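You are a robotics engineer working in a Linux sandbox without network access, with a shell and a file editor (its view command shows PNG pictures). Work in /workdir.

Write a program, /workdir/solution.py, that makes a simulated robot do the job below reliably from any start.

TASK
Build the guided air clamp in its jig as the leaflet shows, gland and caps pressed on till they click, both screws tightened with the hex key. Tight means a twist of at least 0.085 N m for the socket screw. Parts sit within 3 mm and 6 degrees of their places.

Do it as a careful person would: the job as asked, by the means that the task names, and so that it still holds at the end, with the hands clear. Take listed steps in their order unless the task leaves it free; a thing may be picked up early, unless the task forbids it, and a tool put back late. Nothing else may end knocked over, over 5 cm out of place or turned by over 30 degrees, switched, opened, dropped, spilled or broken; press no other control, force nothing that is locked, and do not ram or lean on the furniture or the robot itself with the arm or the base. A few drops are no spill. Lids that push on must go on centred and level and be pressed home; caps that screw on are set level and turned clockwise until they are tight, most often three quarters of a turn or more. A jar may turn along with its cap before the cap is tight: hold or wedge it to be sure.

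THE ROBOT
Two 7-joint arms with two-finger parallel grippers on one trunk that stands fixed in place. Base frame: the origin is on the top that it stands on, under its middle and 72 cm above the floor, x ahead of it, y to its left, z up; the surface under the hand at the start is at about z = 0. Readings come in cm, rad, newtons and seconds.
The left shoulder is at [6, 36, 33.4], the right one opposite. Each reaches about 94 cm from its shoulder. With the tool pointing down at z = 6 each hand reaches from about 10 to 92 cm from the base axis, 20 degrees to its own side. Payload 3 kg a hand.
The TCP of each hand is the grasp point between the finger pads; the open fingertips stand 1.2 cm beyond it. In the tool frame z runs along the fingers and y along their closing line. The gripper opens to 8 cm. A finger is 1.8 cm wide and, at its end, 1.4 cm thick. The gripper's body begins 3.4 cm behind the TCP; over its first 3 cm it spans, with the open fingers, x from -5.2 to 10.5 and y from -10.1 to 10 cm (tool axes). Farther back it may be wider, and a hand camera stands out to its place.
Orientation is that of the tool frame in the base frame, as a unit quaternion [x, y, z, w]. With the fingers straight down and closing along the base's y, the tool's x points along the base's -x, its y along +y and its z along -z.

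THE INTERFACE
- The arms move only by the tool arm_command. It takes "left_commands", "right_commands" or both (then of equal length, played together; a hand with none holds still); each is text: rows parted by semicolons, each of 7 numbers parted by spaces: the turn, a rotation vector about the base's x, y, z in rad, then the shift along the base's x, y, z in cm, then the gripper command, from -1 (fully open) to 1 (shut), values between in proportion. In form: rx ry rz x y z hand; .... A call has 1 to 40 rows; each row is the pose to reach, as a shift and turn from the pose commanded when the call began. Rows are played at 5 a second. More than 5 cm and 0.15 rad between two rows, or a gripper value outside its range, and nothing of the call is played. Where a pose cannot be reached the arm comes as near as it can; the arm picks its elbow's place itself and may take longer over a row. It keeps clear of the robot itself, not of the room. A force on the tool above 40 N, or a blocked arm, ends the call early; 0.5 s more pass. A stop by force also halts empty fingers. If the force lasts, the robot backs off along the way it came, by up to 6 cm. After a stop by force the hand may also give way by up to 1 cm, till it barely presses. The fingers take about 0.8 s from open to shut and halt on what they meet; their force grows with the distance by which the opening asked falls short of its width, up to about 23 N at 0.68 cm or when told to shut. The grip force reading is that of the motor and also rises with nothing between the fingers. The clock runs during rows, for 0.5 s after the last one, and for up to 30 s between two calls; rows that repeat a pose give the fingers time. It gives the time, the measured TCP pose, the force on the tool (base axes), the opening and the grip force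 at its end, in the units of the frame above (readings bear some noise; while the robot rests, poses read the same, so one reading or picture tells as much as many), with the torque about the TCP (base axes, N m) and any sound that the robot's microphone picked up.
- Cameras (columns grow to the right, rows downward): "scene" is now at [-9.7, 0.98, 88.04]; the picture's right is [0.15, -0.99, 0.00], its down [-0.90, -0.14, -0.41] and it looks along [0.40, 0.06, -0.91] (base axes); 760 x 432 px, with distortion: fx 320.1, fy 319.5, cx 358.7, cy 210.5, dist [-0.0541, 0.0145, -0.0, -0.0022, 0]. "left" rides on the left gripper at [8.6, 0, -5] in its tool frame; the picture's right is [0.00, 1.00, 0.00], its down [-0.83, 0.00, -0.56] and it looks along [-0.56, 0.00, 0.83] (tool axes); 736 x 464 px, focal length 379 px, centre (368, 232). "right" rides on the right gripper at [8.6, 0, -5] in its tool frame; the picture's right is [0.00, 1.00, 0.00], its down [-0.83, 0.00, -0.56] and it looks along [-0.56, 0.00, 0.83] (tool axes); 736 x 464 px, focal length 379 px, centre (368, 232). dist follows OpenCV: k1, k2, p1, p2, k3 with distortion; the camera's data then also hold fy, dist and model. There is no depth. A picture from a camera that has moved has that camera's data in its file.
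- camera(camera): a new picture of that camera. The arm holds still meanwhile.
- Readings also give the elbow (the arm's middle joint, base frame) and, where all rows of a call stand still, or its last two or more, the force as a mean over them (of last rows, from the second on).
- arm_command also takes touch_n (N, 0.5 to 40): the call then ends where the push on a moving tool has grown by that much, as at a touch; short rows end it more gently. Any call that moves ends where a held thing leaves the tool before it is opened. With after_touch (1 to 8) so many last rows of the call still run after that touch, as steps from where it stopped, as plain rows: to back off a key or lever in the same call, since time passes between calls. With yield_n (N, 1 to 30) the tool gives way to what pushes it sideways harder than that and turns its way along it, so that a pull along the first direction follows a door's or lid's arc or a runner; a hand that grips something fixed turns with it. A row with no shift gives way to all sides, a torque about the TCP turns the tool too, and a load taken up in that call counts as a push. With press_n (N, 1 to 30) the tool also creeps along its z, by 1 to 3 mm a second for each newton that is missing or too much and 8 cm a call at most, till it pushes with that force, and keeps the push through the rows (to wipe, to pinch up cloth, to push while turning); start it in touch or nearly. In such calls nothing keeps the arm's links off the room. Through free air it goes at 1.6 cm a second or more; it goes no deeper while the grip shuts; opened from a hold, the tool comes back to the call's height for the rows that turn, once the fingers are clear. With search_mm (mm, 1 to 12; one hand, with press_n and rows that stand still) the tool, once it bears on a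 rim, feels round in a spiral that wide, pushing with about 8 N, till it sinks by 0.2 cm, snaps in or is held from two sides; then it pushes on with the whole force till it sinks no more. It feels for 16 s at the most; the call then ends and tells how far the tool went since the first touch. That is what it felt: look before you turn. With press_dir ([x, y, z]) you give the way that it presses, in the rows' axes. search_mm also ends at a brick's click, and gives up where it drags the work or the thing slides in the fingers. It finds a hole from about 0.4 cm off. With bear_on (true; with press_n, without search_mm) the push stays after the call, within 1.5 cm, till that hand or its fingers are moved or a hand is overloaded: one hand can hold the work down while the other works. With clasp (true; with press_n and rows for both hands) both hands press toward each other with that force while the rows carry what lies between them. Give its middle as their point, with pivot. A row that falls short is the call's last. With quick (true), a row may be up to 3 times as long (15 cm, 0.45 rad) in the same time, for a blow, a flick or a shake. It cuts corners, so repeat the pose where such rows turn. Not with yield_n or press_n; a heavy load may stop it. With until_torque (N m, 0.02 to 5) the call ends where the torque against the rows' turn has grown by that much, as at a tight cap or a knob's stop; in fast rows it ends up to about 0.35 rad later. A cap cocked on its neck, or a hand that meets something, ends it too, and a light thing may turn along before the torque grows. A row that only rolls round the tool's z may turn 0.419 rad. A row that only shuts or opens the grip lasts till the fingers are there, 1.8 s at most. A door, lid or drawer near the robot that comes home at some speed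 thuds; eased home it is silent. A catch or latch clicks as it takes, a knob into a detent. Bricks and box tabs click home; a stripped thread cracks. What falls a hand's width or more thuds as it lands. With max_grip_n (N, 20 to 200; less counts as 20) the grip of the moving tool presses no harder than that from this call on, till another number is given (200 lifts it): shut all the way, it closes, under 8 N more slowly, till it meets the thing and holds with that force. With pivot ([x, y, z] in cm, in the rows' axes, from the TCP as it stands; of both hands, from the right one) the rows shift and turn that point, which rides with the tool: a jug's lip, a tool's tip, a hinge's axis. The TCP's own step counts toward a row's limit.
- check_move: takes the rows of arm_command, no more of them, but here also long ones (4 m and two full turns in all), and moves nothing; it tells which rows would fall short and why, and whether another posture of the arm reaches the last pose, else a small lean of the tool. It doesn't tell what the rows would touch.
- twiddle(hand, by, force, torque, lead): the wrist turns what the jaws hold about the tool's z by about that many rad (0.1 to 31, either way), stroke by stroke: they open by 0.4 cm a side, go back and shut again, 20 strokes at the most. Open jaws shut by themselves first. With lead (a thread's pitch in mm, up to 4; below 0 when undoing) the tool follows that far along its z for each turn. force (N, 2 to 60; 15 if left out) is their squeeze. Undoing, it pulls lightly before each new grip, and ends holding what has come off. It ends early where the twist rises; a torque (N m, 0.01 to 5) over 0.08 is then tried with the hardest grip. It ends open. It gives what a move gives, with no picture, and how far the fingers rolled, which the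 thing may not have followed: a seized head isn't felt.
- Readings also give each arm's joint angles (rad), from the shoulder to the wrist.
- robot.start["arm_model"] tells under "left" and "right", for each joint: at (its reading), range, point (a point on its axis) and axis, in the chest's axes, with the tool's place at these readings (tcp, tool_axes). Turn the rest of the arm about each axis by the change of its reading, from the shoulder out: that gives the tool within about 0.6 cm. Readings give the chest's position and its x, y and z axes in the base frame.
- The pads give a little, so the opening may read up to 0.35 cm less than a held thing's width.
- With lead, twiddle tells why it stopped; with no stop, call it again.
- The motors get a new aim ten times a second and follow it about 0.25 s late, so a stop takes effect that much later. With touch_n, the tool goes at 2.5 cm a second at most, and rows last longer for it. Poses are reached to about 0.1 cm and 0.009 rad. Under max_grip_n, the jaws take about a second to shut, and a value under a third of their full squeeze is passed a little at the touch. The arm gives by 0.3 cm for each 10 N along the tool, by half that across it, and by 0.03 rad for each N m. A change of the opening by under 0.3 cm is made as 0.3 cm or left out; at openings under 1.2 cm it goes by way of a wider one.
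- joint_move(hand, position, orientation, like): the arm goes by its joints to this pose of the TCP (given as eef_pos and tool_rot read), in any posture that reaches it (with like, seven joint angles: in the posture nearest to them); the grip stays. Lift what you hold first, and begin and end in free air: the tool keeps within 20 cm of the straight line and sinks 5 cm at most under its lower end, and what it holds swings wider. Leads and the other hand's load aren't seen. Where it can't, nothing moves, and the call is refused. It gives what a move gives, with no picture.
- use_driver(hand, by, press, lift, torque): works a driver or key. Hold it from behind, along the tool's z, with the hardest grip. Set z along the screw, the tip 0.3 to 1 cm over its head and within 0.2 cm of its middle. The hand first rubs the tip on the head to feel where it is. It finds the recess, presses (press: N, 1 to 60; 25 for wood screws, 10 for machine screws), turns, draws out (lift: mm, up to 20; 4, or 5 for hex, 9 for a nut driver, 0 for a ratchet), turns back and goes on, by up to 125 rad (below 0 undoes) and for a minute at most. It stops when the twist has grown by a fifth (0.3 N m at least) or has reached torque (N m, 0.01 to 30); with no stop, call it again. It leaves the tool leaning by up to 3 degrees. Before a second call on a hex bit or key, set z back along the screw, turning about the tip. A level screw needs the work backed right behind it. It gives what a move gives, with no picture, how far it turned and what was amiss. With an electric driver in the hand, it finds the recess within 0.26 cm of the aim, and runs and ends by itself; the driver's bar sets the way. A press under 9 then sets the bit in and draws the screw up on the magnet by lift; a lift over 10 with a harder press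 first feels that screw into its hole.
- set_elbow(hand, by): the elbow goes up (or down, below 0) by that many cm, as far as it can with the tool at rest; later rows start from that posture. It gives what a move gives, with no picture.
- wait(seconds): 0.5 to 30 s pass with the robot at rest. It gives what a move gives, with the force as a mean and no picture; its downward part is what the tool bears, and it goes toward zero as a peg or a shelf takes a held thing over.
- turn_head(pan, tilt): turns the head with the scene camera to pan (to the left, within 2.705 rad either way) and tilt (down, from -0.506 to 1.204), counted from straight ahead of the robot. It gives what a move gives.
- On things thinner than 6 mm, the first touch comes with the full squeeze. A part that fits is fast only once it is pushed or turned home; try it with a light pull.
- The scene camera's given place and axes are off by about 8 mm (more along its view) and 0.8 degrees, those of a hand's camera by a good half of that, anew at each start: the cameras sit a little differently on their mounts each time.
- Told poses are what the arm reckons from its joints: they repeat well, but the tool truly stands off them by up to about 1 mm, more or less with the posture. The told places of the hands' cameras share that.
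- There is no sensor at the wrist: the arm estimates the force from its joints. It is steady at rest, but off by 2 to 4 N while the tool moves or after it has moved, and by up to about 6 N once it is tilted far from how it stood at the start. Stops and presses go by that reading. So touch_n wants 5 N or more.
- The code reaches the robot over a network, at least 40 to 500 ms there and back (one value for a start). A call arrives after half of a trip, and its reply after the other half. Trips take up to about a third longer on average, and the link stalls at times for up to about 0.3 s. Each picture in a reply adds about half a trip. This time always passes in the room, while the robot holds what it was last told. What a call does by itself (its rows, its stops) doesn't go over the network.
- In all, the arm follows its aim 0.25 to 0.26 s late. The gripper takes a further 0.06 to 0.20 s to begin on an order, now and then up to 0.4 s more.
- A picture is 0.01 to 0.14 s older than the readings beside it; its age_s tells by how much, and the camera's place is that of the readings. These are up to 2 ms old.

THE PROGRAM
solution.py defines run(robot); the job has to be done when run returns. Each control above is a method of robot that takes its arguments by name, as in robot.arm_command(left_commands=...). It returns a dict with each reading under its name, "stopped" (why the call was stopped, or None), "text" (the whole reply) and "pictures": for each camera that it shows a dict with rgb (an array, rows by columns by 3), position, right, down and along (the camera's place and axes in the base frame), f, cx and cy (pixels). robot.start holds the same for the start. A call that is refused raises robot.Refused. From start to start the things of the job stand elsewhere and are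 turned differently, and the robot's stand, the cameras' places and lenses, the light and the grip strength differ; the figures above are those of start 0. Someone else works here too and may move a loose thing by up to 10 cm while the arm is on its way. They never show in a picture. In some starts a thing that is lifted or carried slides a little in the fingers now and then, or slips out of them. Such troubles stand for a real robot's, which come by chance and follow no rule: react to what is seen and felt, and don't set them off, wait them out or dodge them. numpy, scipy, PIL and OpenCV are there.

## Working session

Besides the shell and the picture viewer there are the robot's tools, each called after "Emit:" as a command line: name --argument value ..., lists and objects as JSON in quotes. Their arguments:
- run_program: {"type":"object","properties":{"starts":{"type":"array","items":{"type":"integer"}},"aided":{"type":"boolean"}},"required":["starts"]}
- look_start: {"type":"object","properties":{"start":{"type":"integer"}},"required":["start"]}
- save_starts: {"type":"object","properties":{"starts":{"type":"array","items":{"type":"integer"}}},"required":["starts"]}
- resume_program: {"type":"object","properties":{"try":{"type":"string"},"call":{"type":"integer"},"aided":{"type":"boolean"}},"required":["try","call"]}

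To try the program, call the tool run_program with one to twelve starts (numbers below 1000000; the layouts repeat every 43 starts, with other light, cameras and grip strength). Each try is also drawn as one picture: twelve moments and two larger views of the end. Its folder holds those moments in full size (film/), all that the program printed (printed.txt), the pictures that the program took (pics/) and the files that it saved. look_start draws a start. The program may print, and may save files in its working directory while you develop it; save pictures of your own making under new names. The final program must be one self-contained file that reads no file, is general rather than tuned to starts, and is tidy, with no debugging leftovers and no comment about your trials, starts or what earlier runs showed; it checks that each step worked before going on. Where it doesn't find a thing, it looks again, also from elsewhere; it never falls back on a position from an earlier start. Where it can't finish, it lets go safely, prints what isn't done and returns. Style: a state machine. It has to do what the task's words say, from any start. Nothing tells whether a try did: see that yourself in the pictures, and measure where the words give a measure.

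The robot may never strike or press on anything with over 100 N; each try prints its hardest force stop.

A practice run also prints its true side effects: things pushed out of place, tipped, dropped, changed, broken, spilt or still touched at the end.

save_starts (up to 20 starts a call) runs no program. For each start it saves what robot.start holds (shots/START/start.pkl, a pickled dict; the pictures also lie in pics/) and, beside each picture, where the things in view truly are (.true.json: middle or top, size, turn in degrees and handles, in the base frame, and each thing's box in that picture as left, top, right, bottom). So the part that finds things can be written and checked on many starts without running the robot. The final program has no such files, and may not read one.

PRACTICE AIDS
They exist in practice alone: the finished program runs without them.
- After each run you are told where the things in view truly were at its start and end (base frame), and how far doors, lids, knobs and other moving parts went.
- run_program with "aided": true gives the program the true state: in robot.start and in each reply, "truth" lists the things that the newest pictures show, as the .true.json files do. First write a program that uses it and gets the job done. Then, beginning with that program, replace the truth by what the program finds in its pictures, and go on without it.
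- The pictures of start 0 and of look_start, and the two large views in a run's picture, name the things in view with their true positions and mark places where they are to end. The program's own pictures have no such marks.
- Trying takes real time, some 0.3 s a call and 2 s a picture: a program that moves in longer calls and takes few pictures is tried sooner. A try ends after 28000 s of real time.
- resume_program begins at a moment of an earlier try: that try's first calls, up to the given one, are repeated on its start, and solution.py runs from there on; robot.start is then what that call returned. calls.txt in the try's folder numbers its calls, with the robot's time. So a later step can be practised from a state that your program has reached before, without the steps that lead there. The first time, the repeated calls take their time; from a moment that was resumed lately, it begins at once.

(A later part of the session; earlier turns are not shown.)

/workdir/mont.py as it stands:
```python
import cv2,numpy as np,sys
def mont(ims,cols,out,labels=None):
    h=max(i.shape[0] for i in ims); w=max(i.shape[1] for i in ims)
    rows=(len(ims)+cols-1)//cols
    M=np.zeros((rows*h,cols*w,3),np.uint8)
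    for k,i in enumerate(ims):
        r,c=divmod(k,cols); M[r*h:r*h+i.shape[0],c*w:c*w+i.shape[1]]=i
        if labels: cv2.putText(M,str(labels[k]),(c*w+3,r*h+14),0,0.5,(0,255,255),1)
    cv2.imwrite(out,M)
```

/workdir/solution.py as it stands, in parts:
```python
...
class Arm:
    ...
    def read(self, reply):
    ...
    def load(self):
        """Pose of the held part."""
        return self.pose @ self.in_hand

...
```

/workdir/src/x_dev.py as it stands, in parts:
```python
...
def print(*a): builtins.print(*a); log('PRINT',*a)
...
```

Emit:
run_program --starts '[430,431,432,433,436,437,439,440,441,442,443,444]' --aided false

```text
start 430: the program ran to its end; ended at 1368 s after 636 calls; force stops 0; side effects: none; picture: runs/073_start430/film.png
truly, at the start (base frame, cm): cylinder body middle [36.3, 27.3, 3.0], turned -110.0 degrees; piston middle [24.3, 21.7, 5.2], turned -67.0 degrees; bumper ring middle [32.4, 8.2, 0.5], turned -1.0 degrees; guide bush middle [36.1, 42.3, 1.3], turned -168.0 degrees; guide rod middle [44.0, 25.5, 5.6], turned -90.0 degrees; guide bush middle [32.0, 18.4, 1.3], turned -167.0 degrees; guide rod middle [44.0, 19.5, 5.6], turned -90.0 degrees; push plate middle [20.2, 5.0, 0.6], turned -160.0 degrees; seal plate middle [16.3, -7.5, 0.4], turned -116.0 degrees; port block middle [29.6, -22.3, 1.5], turned -106.0 degrees; rod gland middle [21.4, 29.3, 0.9], turned 80.0 degrees; lock cap middle [34.9, -39.4, 0.8], turned -73.0 degrees; lock cap middle [13.5, -21.5, 0.8], turned 127.0 degrees; lock cap middle [27.5, -29.8, 0.8], turned 160.0 degrees; leaflet middle [61.9, 5.5, 13.3], turned -87.0 degrees; tee handle hex key middle [44.0, -27.0, 7.5], turned -90.0 degrees
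truly, at the end (base frame, cm): cylinder body middle [33.7, 0.0, 3.8], turned -91.0 degrees; push plate middle [35.0, 0.0, 10.4], turned -92.0 degrees; seal plate middle [31.7, 0.0, 3.3], turned 89.0 degrees; port block middle [31.7, 0.0, 5.2], turned -91.0 degrees; rod gland middle [35.0, 0.0, 6.9], turned 96.0 degrees; lock cap middle [35.1, 3.0, 11.8], turned -103.0 degrees; lock cap middle [35.0, -3.1, 11.8], turned 172.0 degrees; lock cap middle [35.0, 0.0, 11.8], turned -172.0 degrees; tee handle hex key middle [44.0, -27.0, 7.5], turned -90.0 degrees; leaflet middle [61.9, 5.5, 13.3], turned -87.0 degrees
The clamp is built, both screws are tight and the key is back in its holder.

start 431: the program ran to its end; ended at 1216 s after 595 calls; force stops 0; side effects: none; picture: runs/073_start431/film.png
truly, at the start (base frame, cm): cylinder body middle [46.3, -2.7, 3.0], turned 21.0 degrees; piston middle [20.0, 19.3, 5.2], turned -90.0 degrees; bumper ring middle [21.8, 3.6, 0.5], turned 123.0 degrees; guide bush middle [31.7, -10.3, 1.3], turned 44.0 degrees; guide rod middle [44.0, 25.5, 5.6], turned -90.0 degrees; guide bush middle [22.5, 24.3, 1.3], turned 51.0 degrees; guide rod middle [44.0, 19.5, 5.6], turned -90.0 degrees; push plate middle [33.2, -22.1, 0.6], turned 154.0 degrees; seal plate middle [22.8, -20.4, 0.4], turned -8.0 degrees; port block middle [12.7, -1.8, 1.5], turned 1.0 degrees; rod gland middle [35.4, 21.0, 0.9], turned -52.0 degrees; lock cap middle [28.4, 19.9, 0.8], turned 30.0 degrees; lock cap middle [52.2, 6.9, 0.8], turned -94.0 degrees; lock cap middle [29.1, -15.5, 0.8], turned 87.0 degrees; socket screw middle [30.3, -33.4, 1.9], turned 77.0 degrees; socket screw middle [19.3, -0.7, 1.9], turned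 36.0 degrees
truly, at the end (base frame, cm): cylinder body middle [33.7, 0.0, 3.8], turned -91.0 degrees; guide bush middle [34.9, -3.0, 6.5], turned 66.0 degrees; guide bush middle [35.1, 2.9, 6.5], turned 112.0 degrees; push plate middle [34.9, -0.1, 10.4], turned -91.0 degrees; seal plate middle [31.6, 0.0, 3.3], turned -91.0 degrees; port block middle [31.7, 0.1, 5.2], turned 90.0 degrees; rod gland middle [35.0, 0.0, 6.9], turned -99.0 degrees; lock cap middle [34.9, -3.0, 11.8], turned -16.0 degrees; lock cap middle [35.0, 2.9, 11.8], turned -154.0 degrees; lock cap middle [35.0, 0.0, 11.8], turned 118.0 degrees; tee handle hex key middle [44.0, -26.9, 7.5], turned -90.0 degrees; leaflet middle [65.8, 3.4, 13.3], turned -93.0 degrees
The clamp is built, both screws are tight and the key is back in its holder.

start 432: the program ran to its end; ended at 1433 s after 651 calls; force stops 0; side effects: none; picture: runs/073_start432/film.png
truly, at the start (base frame, cm): cylinder body middle [29.8, 41.4, 3.0], turned -8.0 degrees; piston middle [29.6, 24.4, 5.2], turned -62.0 degrees; bumper ring middle [32.5, 30.0, 0.5], turned -27.0 degrees; guide bush middle [35.0, -12.9, 1.3], turned -46.0 degrees; guide rod middle [44.0, 25.5, 5.6], turned -90.0 degrees; guide bush middle [31.5, 0.4, 2.1], turned -21.0 degrees; guide rod middle [44.0, 19.5, 5.6], turned -90.0 degrees; push plate middle [21.4, 2.9, 0.6], turned 32.0 degrees; seal plate middle [23.0, -16.0, 0.4], turned -150.0 degrees; port block middle [21.9, -30.4, 1.5], turned 160.0 degrees; rod gland middle [15.5, 12.6, 0.9], turned -36.0 degrees; lock cap middle [32.0, -39.0, 0.8], turned -126.0 degrees; lock cap middle [29.2, 11.5, 0.8], turned -133.0 degrees; lock cap middle [36.7, 14.3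, 0.8], turned 118.0 degrees; tee handle hex key middle [44.0, -27.0, 7.5], turned -90.0 degrees; leaflet middle [61.5, -0.3, 13.3], turned -100.0 degrees
truly, at the end (base frame, cm): cylinder body middle [33.7, 0.0, 3.8], turned -91.0 degrees; push plate middle [35.0, 0.0, 10.4], turned 89.0 degrees; seal plate middle [31.6, 0.0, 3.3], turned 89.0 degrees; port block middle [31.7, 0.0, 5.2], turned -91.0 degrees; rod gland middle [35.0, 0.0, 6.9], turned -22.0 degrees; lock cap middle [35.1, 3.0, 11.8], turned -171.0 degrees; lock cap middle [35.0, 0.0, 11.8], turned -165.0 degrees; lock cap middle [35.0, -3.0, 11.8], turned 90.0 degrees; tee handle hex key middle [44.0, -26.9, 7.5], turned -90.0 degrees; leaflet middle [61.5, -0.3, 13.3], turned -100.0 degrees
The clamp is built, both screws are tight and the key is back in its holder.

start 433: the program ran to its end; ended at 1356 s after 646 calls; force stops 0; side effects: none; picture: runs/073_start433/film.png
truly, at the start (base frame, cm): cylinder body middle [25.2, 27.3, 3.0], turned 74.0 degrees; piston middle [22.5, 35.6, 5.2], turned -83.0 degrees; bumper ring middle [24.8, 13.1, 0.5], turned 130.0 degrees; guide bush middle [31.4, -2.2, 1.3], turned -174.0 degrees; guide rod middle [44.0, 35.5, 5.6], turned -90.0 degrees; guide bush middle [24.8, -10.8, 1.3], turned -71.0 degrees; guide rod middle [44.0, 29.5, 5.6], turned -90.0 degrees; push plate middle [20.1, -17.6, 0.6], turned -37.0 degrees; seal plate middle [35.7, -16.0, 0.4], turned 89.0 degrees; port block middle [27.7, -30.2, 1.5], turned -85.0 degrees; rod gland middle [37.0, 38.4, 0.9], turned 90.0 degrees; lock cap middle [25.7, 7.2, 0.8], turned -84.0 degrees; lock cap middle [39.7, -24.2, 0.8], turned -76.0 degrees;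 lock cap middle [48.4, -9.2, 0.8], turned -153.0 degrees; tee handle hex key middle [44.0, -17.0, 7.5], turned -90.0 degrees; leaflet middle [62.4, 1.5, 13.3], turned -91.0 degrees
truly, at the end (base frame, cm): cylinder body middle [33.7, 10.0, 3.8], turned -91.0 degrees; guide bush middle [34.9, 7.0, 6.5], turned -158.0 degrees; guide bush middle [35.1, 13.0, 6.5], turned -41.0 degrees; guide rod middle [34.9, 7.0, 6.8], turned -91.0 degrees; push plate middle [34.9, 10.0, 10.4], turned -91.0 degrees; seal plate middle [31.7, 10.1, 3.3], turned -92.0 degrees; port block middle [31.7, 10.0, 5.2], turned 89.0 degrees; rod gland middle [35.0, 10.0, 6.9], turned 55.0 degrees; lock cap middle [35.0, 10.0, 11.8], turned -118.0 degrees; lock cap middle [34.9, 7.0, 11.8], turned -18.0 degrees; lock cap middle [35.0, 13.0, 11.8], turned -125.0 degrees; socket screw middle [31.7, 13.0, 4.2], turned 124.0 degrees; socket screw middle [31.7, 7.0, 4.2], turned 130.0 degrees; tee handle hex key middle [44.0, -17.0, 7.5], turned -88.0 degrees; leaflet middle [62.4, 1.5, 13.3], turned -91.0 degrees
The clamp is built, both screws are tight and the key is back in its holder.

start 436: the program ran to its end; ended at 1333 s after 589 calls; force stops 0; side effects: none; picture: runs/073_start436/film.png
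truly, at the start (base frame, cm): cylinder body middle [15.3, 16.3, 3.0], turned 156.0 degrees; piston middle [31.6, 27.2, 5.2], turned -115.0 degrees; bumper ring middle [18.8, 36.0, 0.5], turned -23.0 degrees; guide bush middle [25.5, 20.4, 1.3], turned -173.0 degrees; guide rod middle [39.0, 30.5, 5.6], turned -90.0 degrees; guide bush middle [32.3, 16.1, 1.3], turned 103.0 degrees; guide rod middle [39.0, 24.5, 5.6], turned -90.0 degrees; push plate middle [29.6, -13.3, 0.6], turned 75.0 degrees; seal plate middle [15.4, 1.9, 0.4], turned -25.0 degrees; port block middle [39.0, -30.3, 1.5], turned -28.0 degrees; rod gland middle [43.5, 3.4, 0.9], turned 140.0 degrees; lock cap middle [16.9, -19.4, 0.8], turned -33.0 degrees; lock cap middle [27.4, -29.0, 0.8], turned -78.0 degrees; lock cap middle [23.7, -6.3, 0.8], turned 157.0 degrees; socket screw middle [44.7, -13.4, 1.9], turned 10.0 degrees; socket screw middle [37.3, -2.7, 1.9], turned 87.0 degrees
truly, at the end (base frame, cm): cylinder body middle [28.7, 5.0, 3.8], turned -91.0 degrees; guide bush middle [30.0, 2.0, 6.5], turned 163.0 degrees; guide bush middle [30.0, 8.0, 6.5], turned 175.0 degrees; push plate middle [29.9, 5.0, 10.4], turned 90.0 degrees; seal plate middle [26.7, 5.1, 3.3], turned 89.0 degrees; port block middle [26.7, 5.1, 5.2], turned -91.0 degrees; rod gland middle [30.0, 5.0, 6.9], turned 138.0 degrees; lock cap middle [30.0, 2.0, 11.8], turned -19.0 degrees; lock cap middle [30.0, 8.0, 11.8], turned -109.0 degrees; lock cap middle [30.0, 5.0, 11.8], turned 154.0 degrees; tee handle hex key middle [39.0, -22.1, 7.5], turned -90.0 degrees; leaflet middle [59.6, 7.1, 13.3], turned -96.0 degrees
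The clamp is built, both screws are tight and the key is back in its holder.

start 437: the program ran to its end; ended at 1372 s after 644 calls; force stops 0; side effects: none; picture: runs/073_start437/film.png
truly, at the start (base frame, cm): cylinder body middle [36.2, 21.1, 3.0], turned -75.0 degrees; piston middle [26.8, 28.5, 5.2], turned -105.0 degrees; bumper ring middle [27.5, 33.8, 0.5], turned 118.0 degrees; guide bush middle [16.1, 17.9, 1.3], turned -136.0 degrees; guide rod middle [44.0, 25.5, 5.6], turned -90.0 degrees; guide bush middle [50.5, 10.2, 1.3], turned -106.0 degrees; guide rod middle [44.0, 19.5, 5.6], turned -90.0 degrees; push plate middle [21.6, 2.3, 0.6], turned -26.0 degrees; seal plate middle [30.1, -10.5, 0.4], turned 157.0 degrees; port block middle [39.1, -41.9, 1.5], turned -32.0 degrees; rod gland middle [28.5, 23.6, 0.9], turned -172.0 degrees; lock cap middle [41.3, 6.7, 0.8], turned 46.0 degrees; lock cap middle [41.1, 0.5, 0.8], turned 33.0 degrees; lock cap middle [48.9, -19.6, 0.8], turned -57.0 degrees; tee handle hex key middle [44.0, -27.0, 7.5], turned -90.0 degrees; leaflet middle [68.0, -5.5, 13.3], turned -92.0 degrees
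truly, at the end (base frame, cm): cylinder body middle [33.7, 0.0, 3.8], turned -91.0 degrees; push plate middle [34.9, -0.1, 10.4], turned -91.0 degrees; seal plate middle [31.6, 0.0, 3.3], turned 89.0 degrees; port block middle [31.7, 0.0, 5.2], turned -91.0 degrees; rod gland middle [35.0, 0.0, 6.9], turned -160.0 degrees; lock cap middle [35.0, 0.0, 11.8], turned -14.0 degrees; lock cap middle [35.0, 3.0, 11.8], turned -29.0 degrees; lock cap middle [34.9, -3.1, 11.8], turned -13.0 degrees; tee handle hex key middle [44.0, -27.1, 7.5], turned -90.0 degrees; leaflet middle [68.0, -5.5, 13.3], turned -92.0 degrees
The clamp is built, both screws are tight and the key is back in its holder.

start 439: the program ran to its end; ended at 1462 s after 725 calls; force stops 0; side effects: none; picture: runs/073_start439/film.png
truly, at the start (base frame, cm): cylinder body middle [17.9, 21.8, 3.0], turned -61.0 degrees; piston middle [22.2, 33.2, 5.2], turned -67.0 degrees; bumper ring middle [32.4, 23.1, 0.5], turned 151.0 degrees; guide bush middle [43.2, 44.7, 1.3], turned 113.0 degrees; guide rod middle [44.0, 35.5, 5.6], turned -90.0 degrees; guide bush middle [53.8, 41.8, 1.3], turned 155.0 degrees; guide rod middle [44.0, 29.5, 5.6], turned -90.0 degrees; push plate middle [30.9, -33.4, 0.6], turned 121.0 degrees; seal plate middle [49.4, -0.9, 0.4], turned 98.0 degrees; port block middle [15.7, 1.0, 1.5], turned 138.0 degrees; rod gland middle [36.0, 48.7, 0.9], turned 114.0 degrees; lock cap middle [26.9, 19.2, 0.8], turned -166.0 degrees; lock cap middle [27.1, -13.5, 0.8], turned 178.0 degrees; lock cap middle [27.8, -18.4, 0.8], turned -14.0 degrees; socket screw middle [42.9, -24.6, 1.9], turned 10.0 degrees; socket screw middle [45.2, 20.2, 2.0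], turned 112.0 degrees
truly, at the end (base frame, cm): cylinder body middle [33.7, 10.0, 3.8], turned -91.0 degrees; guide bush middle [35.1, 13.0, 6.5], turned 157.0 degrees; guide bush middle [34.9, 7.0, 6.5], turned 22.0 degrees; guide rod middle [35.0, 7.0, 6.8], turned -90.0 degrees; push plate middle [35.0, 10.0, 10.4], turned -91.0 degrees; seal plate middle [31.7, 10.0, 3.3], turned 90.0 degrees; port block middle [31.7, 10.1, 5.2], turned -92.0 degrees; rod gland middle [35.0, 10.0, 6.9], turned 127.0 degrees; lock cap middle [35.0, 10.0, 11.8], turned 158.0 degrees; lock cap middle [35.0, 7.0, 11.8], turned -137.0 degrees; lock cap middle [35.0, 13.0, 11.8], turned 60.0 degrees; socket screw middle [31.7, 7.0, 4.2], turned 171.0 degrees; tee handle hex key middle [44.0, -16.9, 7.5], turned -88.0 degrees; leaflet middle [64.3, 10.5, 13.3], turned -95.0 degrees
The plate slipped out of the fingers.
The clamp is built, both screws are tight and the key is back in its holder.

start 440: the program ran to its end; ended at 1584 s after 661 calls; force stops 0; side effects: none; picture: runs/073_start440/film.png
truly, at the start (base frame, cm): cylinder body middle [11.2, 18.7, 3.0], turned -151.0 degrees; piston middle [38.7, 19.5, 5.2], turned -84.0 degrees; bumper ring middle [35.9, 0.2, 0.5], turned -144.0 degrees; guide bush middle [25.7, 25.3, 1.3], turned -126.0 degrees; guide rod middle [44.0, 15.5, 5.6], turned -90.0 degrees; guide bush middle [25.8, -1.2, 1.3], turned 68.0 degrees; guide rod middle [44.0, 9.5, 5.6], turned -90.0 degrees; push plate middle [17.9, -14.3, 0.6], turned -151.0 degrees; seal plate middle [27.5, -39.9, 0.4], turned -170.0 degrees; port block middle [32.3, -25.6, 1.5], turned -115.0 degrees; rod gland middle [31.2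, 21.7, 0.9], turned 147.0 degrees; lock cap middle [41.7, -15.6, 0.8], turned -157.0 degrees; lock cap middle [20.3, 3.8, 0.8], turned -45.0 degrees; lock cap middle [31.7, -18.1, 0.8], turned -33.0 degrees; leaflet middle [56.6, -21.2, 13.3], turned -91.0 degrees; tee handle hex key middle [44.0, -37.0, 7.5], turned -90.0 degrees
truly, at the end (base frame, cm): cylinder body middle [33.7, -10.0, 3.8], turned -91.0 degrees; push plate middle [34.9, -10.0, 10.4], turned 89.0 degrees; seal plate middle [31.7, -9.9, 3.3], turned 89.0 degrees; port block middle [31.7, -10.0, 5.2], turned 89.0 degrees; rod gland middle [35.0, -10.0, 6.9], turned 72.0 degrees; lock cap middle [35.0, -10.0, 11.8], turned -4.0 degrees; lock cap middle [34.9, -13.0, 11.8], turned -46.0 degrees; lock cap middle [35.0, -7.0, 11.8], turned -17.0 degrees; socket screw middle [31.7, -13.0, 4.2], turned 53.0 degrees; socket screw middle [31.7, -7.0, 4.2], turned -74.0 degrees; tee handle hex key middle [44.0, -37.0, 7.5], turned -90.0 degrees; leaflet middle [56.6, -21.2, 13.3], turned -91.0 degrees
The clamp is built, both screws are tight and the key is back in its holder.

start 441: the program ran to its end; ended at 1301 s after 655 calls; force stops 0; side effects: none; picture: runs/073_start441/film.png
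truly, at the start (base frame, cm): cylinder body middle [21.1, 8.3, 3.0], turned -89.0 degrees; piston middle [37.3, 29.2, 5.2], turned -88.0 degrees; bumper ring middle [20.7, 20.3, 0.5], turned 108.0 degrees; guide bush middle [31.2, 18.6, 1.3], turned 77.0 degrees; guide rod middle [44.0, 30.5, 5.6], turned -90.0 degrees; guide bush middle [36.6, -3.4, 1.3], turned -145.0 degrees; guide rod middle [44.0, 24.5, 5.6], turned -90.0 degrees; push plate middle [16.8, -2.6, 0.6], turned -21.0 degrees; seal plate middle [31.1, -12.4, 0.4], turned -170.0 degrees; port block middle [38.6, -31.2, 1.5], turned 179.0 degrees; rod gland middle [53.2, 37.4, 0.9], turned 59.0 degrees; lock cap middle [17.1, -12.6, 0.8], turned -7.0 degrees; lock cap middle [50.3, 5.3, 0.8], turned 66.0 degrees; lock cap middle [26.6, -20.7, 0.8], turned -20.0 degrees; socket screw middle [53.1, 18.8, 1.9], turned -61.0 degrees; tee handle hex key middle [44.0, -22.0, 7.5], turned -90.0 degrees
truly, at the end (base frame, cm): cylinder body middle [33.7, 5.0, 3.8], turned -90.0 degrees; push plate middle [35.0, 5.0, 10.4], turned -90.0 degrees; seal plate middle [31.6, 5.0, 3.3], turned -90.0 degrees; port block middle [31.6, 5.0, 5.2], turned 90.0 degrees; rod gland middle [35.0, 5.0, 6.9], turned 73.0 degrees; lock cap middle [35.0, 5.0, 11.8], turned -4.0 degrees; lock cap middle [35.0, 8.0, 11.8], turned 113.0 degrees; lock cap middle [35.0, 2.0, 11.8], turned -5.0 degrees; tee handle hex key middle [44.0, -21.9, 7.5], turned -90.0 degrees; leaflet middle [64.9, -8.2, 13.3], turned -90.0 degrees
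The clamp is built, both screws are tight and the key is back in its holder.

start 442: the program ran to its end; ended at 1347 s after 652 calls; force stops 0; side effects: none; picture: runs/073_start442/film.png
truly, at the start (base frame, cm): cylinder body middle [21.4, 12.4, 3.0], turned 164.0 degrees; piston middle [15.0, 22.9, 5.2], turned -109.0 degrees; bumper ring middle [22.5, 30.4, 0.5], turned 31.0 degrees; guide bush middle [28.2, 30.8, 1.3], turned 178.0 degrees; guide rod middle [44.0, 25.5, 5.6], turned -90.0 degrees; guide bush middle [33.0, -12.8, 1.3], turned 129.0 degrees; guide rod middle [44.0, 19.5, 5.6], turned -90.0 degrees; push plate middle [18.4, 2.9, 0.6], turned 11.0 degrees; seal plate middle [23.4, -38.5, 0.4], turned -70.0 degrees; port block middle [20.8, -19.2, 1.5], turned 20.0 degrees; rod gland middle [28.6, 21.3, 0.9], turned 147.0 degrees; lock cap middle [36.2, 20.6, 0.8], turned -68.0 degrees; lock cap middle [24.0, -29.6, 0.8], turned 33.0 degrees; lock cap middle [40.7, -1.7, 0.8], turned -130.0 degrees; socket screw middle [39.0, 9.9, 1.9], turned -65.0 degrees; tee handle hex key middle [44.0, -27.0, 7.5], turned -90.0 degrees
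truly, at the end (base frame, cm): cylinder body middle [33.7, 0.0, 3.8], turned -91.0 degrees; guide bush middle [35.1, 3.0, 6.5], turned -113.0 degrees; guide bush middle [34.9, -2.9, 6.5], turned 157.0 degrees; push plate middle [35.0, 0.0, 10.4], turned 89.0 degrees; seal plate middle [31.7, 0.0, 3.3], turned 89.0 degrees; port block middle [31.7, 0.1, 5.2], turned 88.0 degrees; rod gland middle [35.0, 0.0, 6.9], turned -144.0 degrees; lock cap middle [35.0, 0.0, 11.8], turned -111.0 degrees; lock cap middle [34.9, -2.9, 11.8], turned 77.0 degrees; lock cap middle [35.1, 3.0, 11.8], turned -69.0 degrees; tee handle hex key middle [44.0, -27.0, 7.5], turned -90.0 degrees
The clamp is built, both screws are tight and the key is back in its holder.

start 443: the program ran to its end; ended at 1543 s after 676 calls; force stops 0; side effects: none; picture: runs/073_start443/film.png
truly, at the start (base frame, cm): cylinder body middle [12.4, -3.1, 3.0], turned -58.0 degrees; piston middle [12.0, 17.7, 5.2], turned -59.0 degrees; bumper ring middle [32.7, 22.8, 0.5], turned -174.0 degrees; guide bush middle [27.6, 31.7, 1.3], turned 64.0 degrees; guide rod middle [39.0, 20.5, 5.6], turned -90.0 degrees; guide bush middle [26.4, 13.9, 1.3], turned 131.0 degrees; guide rod middle [39.0, 14.5, 5.6], turned -90.0 degrees; push plate middle [44.4, -19.2, 0.6], turned 68.0 degrees; seal plate middle [8.4, -20.0, 0.4], turned -125.0 degrees; port block middle [30.7, -34.4, 1.5], turned 84.0 degrees; rod gland middle [36.5, -7.5, 0.9], turned -24.0 degrees; lock cap middle [20.7, -1.0, 0.8], turned -12.0 degrees; lock cap middle [32.1, -16.2, 0.8], turned 150.0 degrees; lock cap middle [45.3, -9.1, 0.8], turned 2.0 degrees; tee handle hex key middle [39.0, -32.0, 7.5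], turned -90.0 degrees; leaflet middle [62.8, 1.5, 13.3], turned -87.0 degrees
truly, at the end (base frame, cm): cylinder body middle [28.7, -5.0, 3.8], turned -91.0 degrees; push plate middle [30.0, -5.0, 10.4], turned 90.0 degrees; seal plate middle [26.7, -5.0, 3.3], turned 89.0 degrees; port block middle [26.7, -5.0, 5.2], turned -90.0 degrees; rod gland middle [30.0, -5.0, 6.9], turned -25.0 degrees; lock cap middle [30.0, -2.0, 11.8], turned 17.0 degrees; lock cap middle [30.0, -5.0, 11.8], turned 167.0 degrees; lock cap middle [30.0, -8.0, 11.8], turned -44.0 degrees; tee handle hex key middle [39.0, -32.0, 7.5], turned -90.0 degrees
The clamp is built, both screws are tight and the key is back in its holder.

start 444: the program ran to its end; ended at 1425 s after 652 calls; force stops 0; side effects: none; picture: runs/073_start444/film.png
truly, at the start (base frame, cm): cylinder body middle [15.7, 6.8, 3.0], turned 130.0 degrees; piston middle [14.8, 21.9, 5.2], turned -127.0 degrees; bumper ring middle [52.5, 25.2, 0.5], turned 93.0 degrees; guide bush middle [47.4, 17.9, 1.3], turned 112.0 degrees; guide rod middle [44.0, 25.5, 5.6], turned -90.0 degrees; guide bush middle [37.3, -20.8, 1.3], turned -76.0 degrees; guide rod middle [44.0, 19.5, 5.6], turned -90.0 degrees; push plate middle [45.2, -2.6, 0.6], turned 179.0 degrees; seal plate middle [17.4, -8.4, 0.4], turned 50.0 degrees; port block middle [30.8, -19.9, 1.5], turned -57.0 degrees; rod gland middle [46.2, 38.6, 0.9], turned -98.0 degrees; lock cap middle [50.0, -12.2, 0.8], turned -136.0 degrees; lock cap middle [25.0, -0.4, 0.8], turned 54.0 degrees; lock cap middle [37.7, -30.2, 0.8], turned -86.0 degrees; socket screw middle [40.1, 15.5, 1.9], turned 105.0 degrees; socket screw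 middle [25.5, -24.2, 1.9], turned -82.0 degrees
truly, at the end (base frame, cm): cylinder body middle [33.7, 0.0, 3.8], turned -91.0 degrees; guide bush middle [35.1, 3.0, 6.5], turned -166.0 degrees; guide bush middle [35.0, -3.0, 6.5], turned 1.0 degrees; push plate middle [35.0, 0.0, 10.4], turned 89.0 degrees; seal plate middle [31.7, 0.0, 3.3], turned -91.0 degrees; port block middle [31.7, 0.0, 5.2], turned -91.0 degrees; rod gland middle [35.0, 0.0, 6.9], turned -85.0 degrees; lock cap middle [35.1, 3.0, 11.8], turned 178.0 degrees; lock cap middle [35.0, 0.0, 11.8], turned 71.0 degrees; lock cap middle [35.0, -3.0, 11.8], turned -96.0 degrees; tee handle hex key middle [44.0, -26.9, 7.5], turned -90.0 degrees; leaflet middle [64.1, -5.1, 13.3], turned -94.0 degrees
The plate slipped out of the fingers.
The screw slipped out of the fingers.
The clamp is built, both screws are tight and the key is back in its holder.
```

```bash
cd /workdir && cmp solution.py runs/073_start430/solution.py && echo same && grep -n -i "open(\|pickle\|truth\|imread\|start[0-9]" solution.py; cat > fm.py <<'E'
import sys,glob,cv2,json,numpy as np
exec(open('mont.py').read())
ims=[];L=[]
for d in sorted(glob.glob('runs/073_*')):
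    fs=sorted(glob.glob(d+'/pics/*.png')); J=[json.load(open(f[:-3]+'json')) for f in fs]
    near=[i for i in range(len(fs)-12,len(fs)) if J[i]['position'][0]<42 and J[i]['position'][2]>22 and abs(J[i]['position'][1])<22]
    i=near[-1]; j=J[i]; im=cv2.imread(fs[i])
    hsv=cv2.cvtColor(im,cv2.COLOR_BGR2HSV); m=((hsv[...,0]>100)&(hsv[...,0]<120)&(hsv[...,1]>120)).astype(np.uint8)
    n,lab,st,c=cv2.connectedComponentsWithStats(m); k=1+st[1:,4].argmax(); x,y=(st[k,:2]+st[k,2:4]//2)
    x=int(np.clip(x-120,0,496)); y=int(np.clip(y-90,0,284))
    ims.append(cv2.resize(im[y:y+180,x:x+240],None,fx=1.5,fy=1.5,interpolation=cv2.INTER_CUBIC)); L.append(d[-3:]+' '+fs[i].split('/')[-1][:3])
mont(ims,4,'v/a.png',L)
E
python fm.py
```

```text
sameTraceback (most recent call last):
  File "/workdir/fm.py", line 9, in <module>
    n,lab,st,c=cv2.connectedComponentsWithStats(m); k=1+st[1:,4].argmax(); x,y=(st[k,:2]+st[k,2:4]//2)
                                                        ~~~~~~~~~~~~~~~^^
ValueError: attempt to get argmax of an empty sequence
```

View /workdir/v/a.png

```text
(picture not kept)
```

```bash
cd /workdir && cat > fm.py <<'E'
import sys,glob,cv2,json,numpy as np
exec(open('mont.py').read())
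ims=[];L=[]
for d in sorted(glob.glob('runs/073_*')):
    fs=sorted(glob.glob(d+'/pics/*.png')); num=[int(f.split('/')[-1][:3]) for f in fs]
    i=[k for k in range(len(fs)-8,len(fs)-1) if num[k+1]-num[k]>30][-1]   # the look before the second screw is turned
    im=cv2.imread(fs[i]); hsv=cv2.cvtColor(im,cv2.COLOR_BGR2HSV)
    m=((hsv[...,0]>98)&(hsv[...,0]<122)&(hsv[...,1]>100)).astype(np.uint8); m[330:]=0
    ys,xs=np.nonzero(m); x,y=int(np.median(xs)),int(np.median(ys))
    x=int(np.clip(x-120,0,496)); y=int(np.clip(y-70,0,284))
    ims.append(cv2.resize(im[y:y+180,x:x+240],None,fx=1.5,fy=1.5,interpolation=cv2.INTER_CUBIC)); L.append(d[-3:]+' '+str(num[i]))
    print(d[-3:],[b-a for a,b in zip(num[-5:],num[-4:])])
mont(ims,4,'v/c.png',L)
E
python fm.py
```

```text
430 [9, 65, 75, 7]
431 [9, 72, 75, 7]
432 [75, 23, 67, 7]
433 [9, 75, 73, 7]
436 [9, 67, 73, 13]
437 [67, 43, 52, 7]
439 [73, 81, 16, 10]
440 [10, 69, 69, 20]
441 [82, 15, 74, 32]
442 [19, 56, 21, 10]
numpy/_core/fromnumeric.py:3860: RuntimeWarning: Mean of empty slice.
  return _methods._mean(a, axis=axis, dtype=dtype,
numpy/_core/_methods.py:144: RuntimeWarning: invalid value encountered in scalar divide
  ret = ret.dtype.type(ret / rcount)
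Traceback (most recent call last):
  File "/workdir/fm.py", line 9, in <module>
    ys,xs=np.nonzero(m); x,y=int(np.median(xs)),int(np.median(ys))
                             ~~~^^^^^^^^^^^^^^^
ValueError: cannot convert float NaN to integer
```

View /workdir/v/c.png

```text
The path /workdir/v/c.png does not exist. Please provide a valid path.
```

```bash
cd /workdir && cat > fm.py <<'E'
import sys,glob,cv2,json,numpy as np
exec(open('mont.py').read())
ims=[];L=[]
for d in sorted(glob.glob('runs/073_*')):
    fs=sorted(glob.glob(d+'/pics/*.png')); num=[int(f.split('/')[-1][:3]) for f in fs]
    for i in range(len(fs)-2,len(fs)-10,-1):
        if num[i+1]-num[i]<=30: continue
        im=cv2.imread(fs[i]); hsv=cv2.cvtColor(im,cv2.COLOR_BGR2HSV)
        m=((hsv[...,0]>98)&(hsv[...,0]<122)&(hsv[...,1]>90)).astype(np.uint8); m[330:]=0; m[:,:200]=0; m[:,540:]=0
        if m.sum()>1500: break
    ys,xs=np.nonzero(m); x,y=(int(np.median(xs)),int(np.median(ys))) if len(xs) else (368,220)
    x=int(np.clip(x-120,0,496)); y=int(np.clip(y-70,0,284))
    ims.append(cv2.resize(im[y:y+180,x:x+240],None,fx=1.5,fy=1.5,interpolation=cv2.INTER_CUBIC)); L.append(d[-3:]+' '+str(num[i]))
mont(ims,4,'v/c.png',L)
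E
python fm.py
```

```text
(no output)
```

View /workdir/v/c.png

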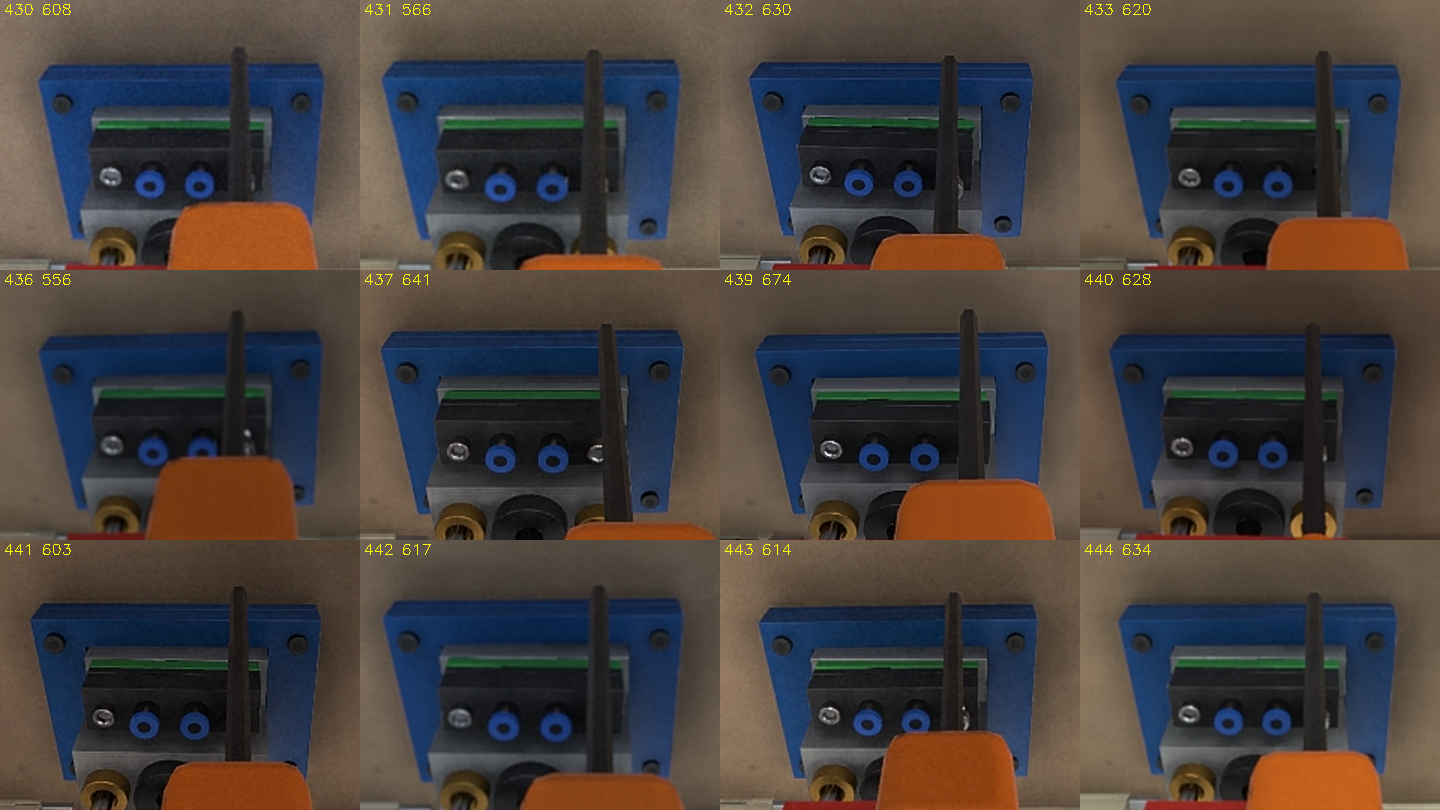

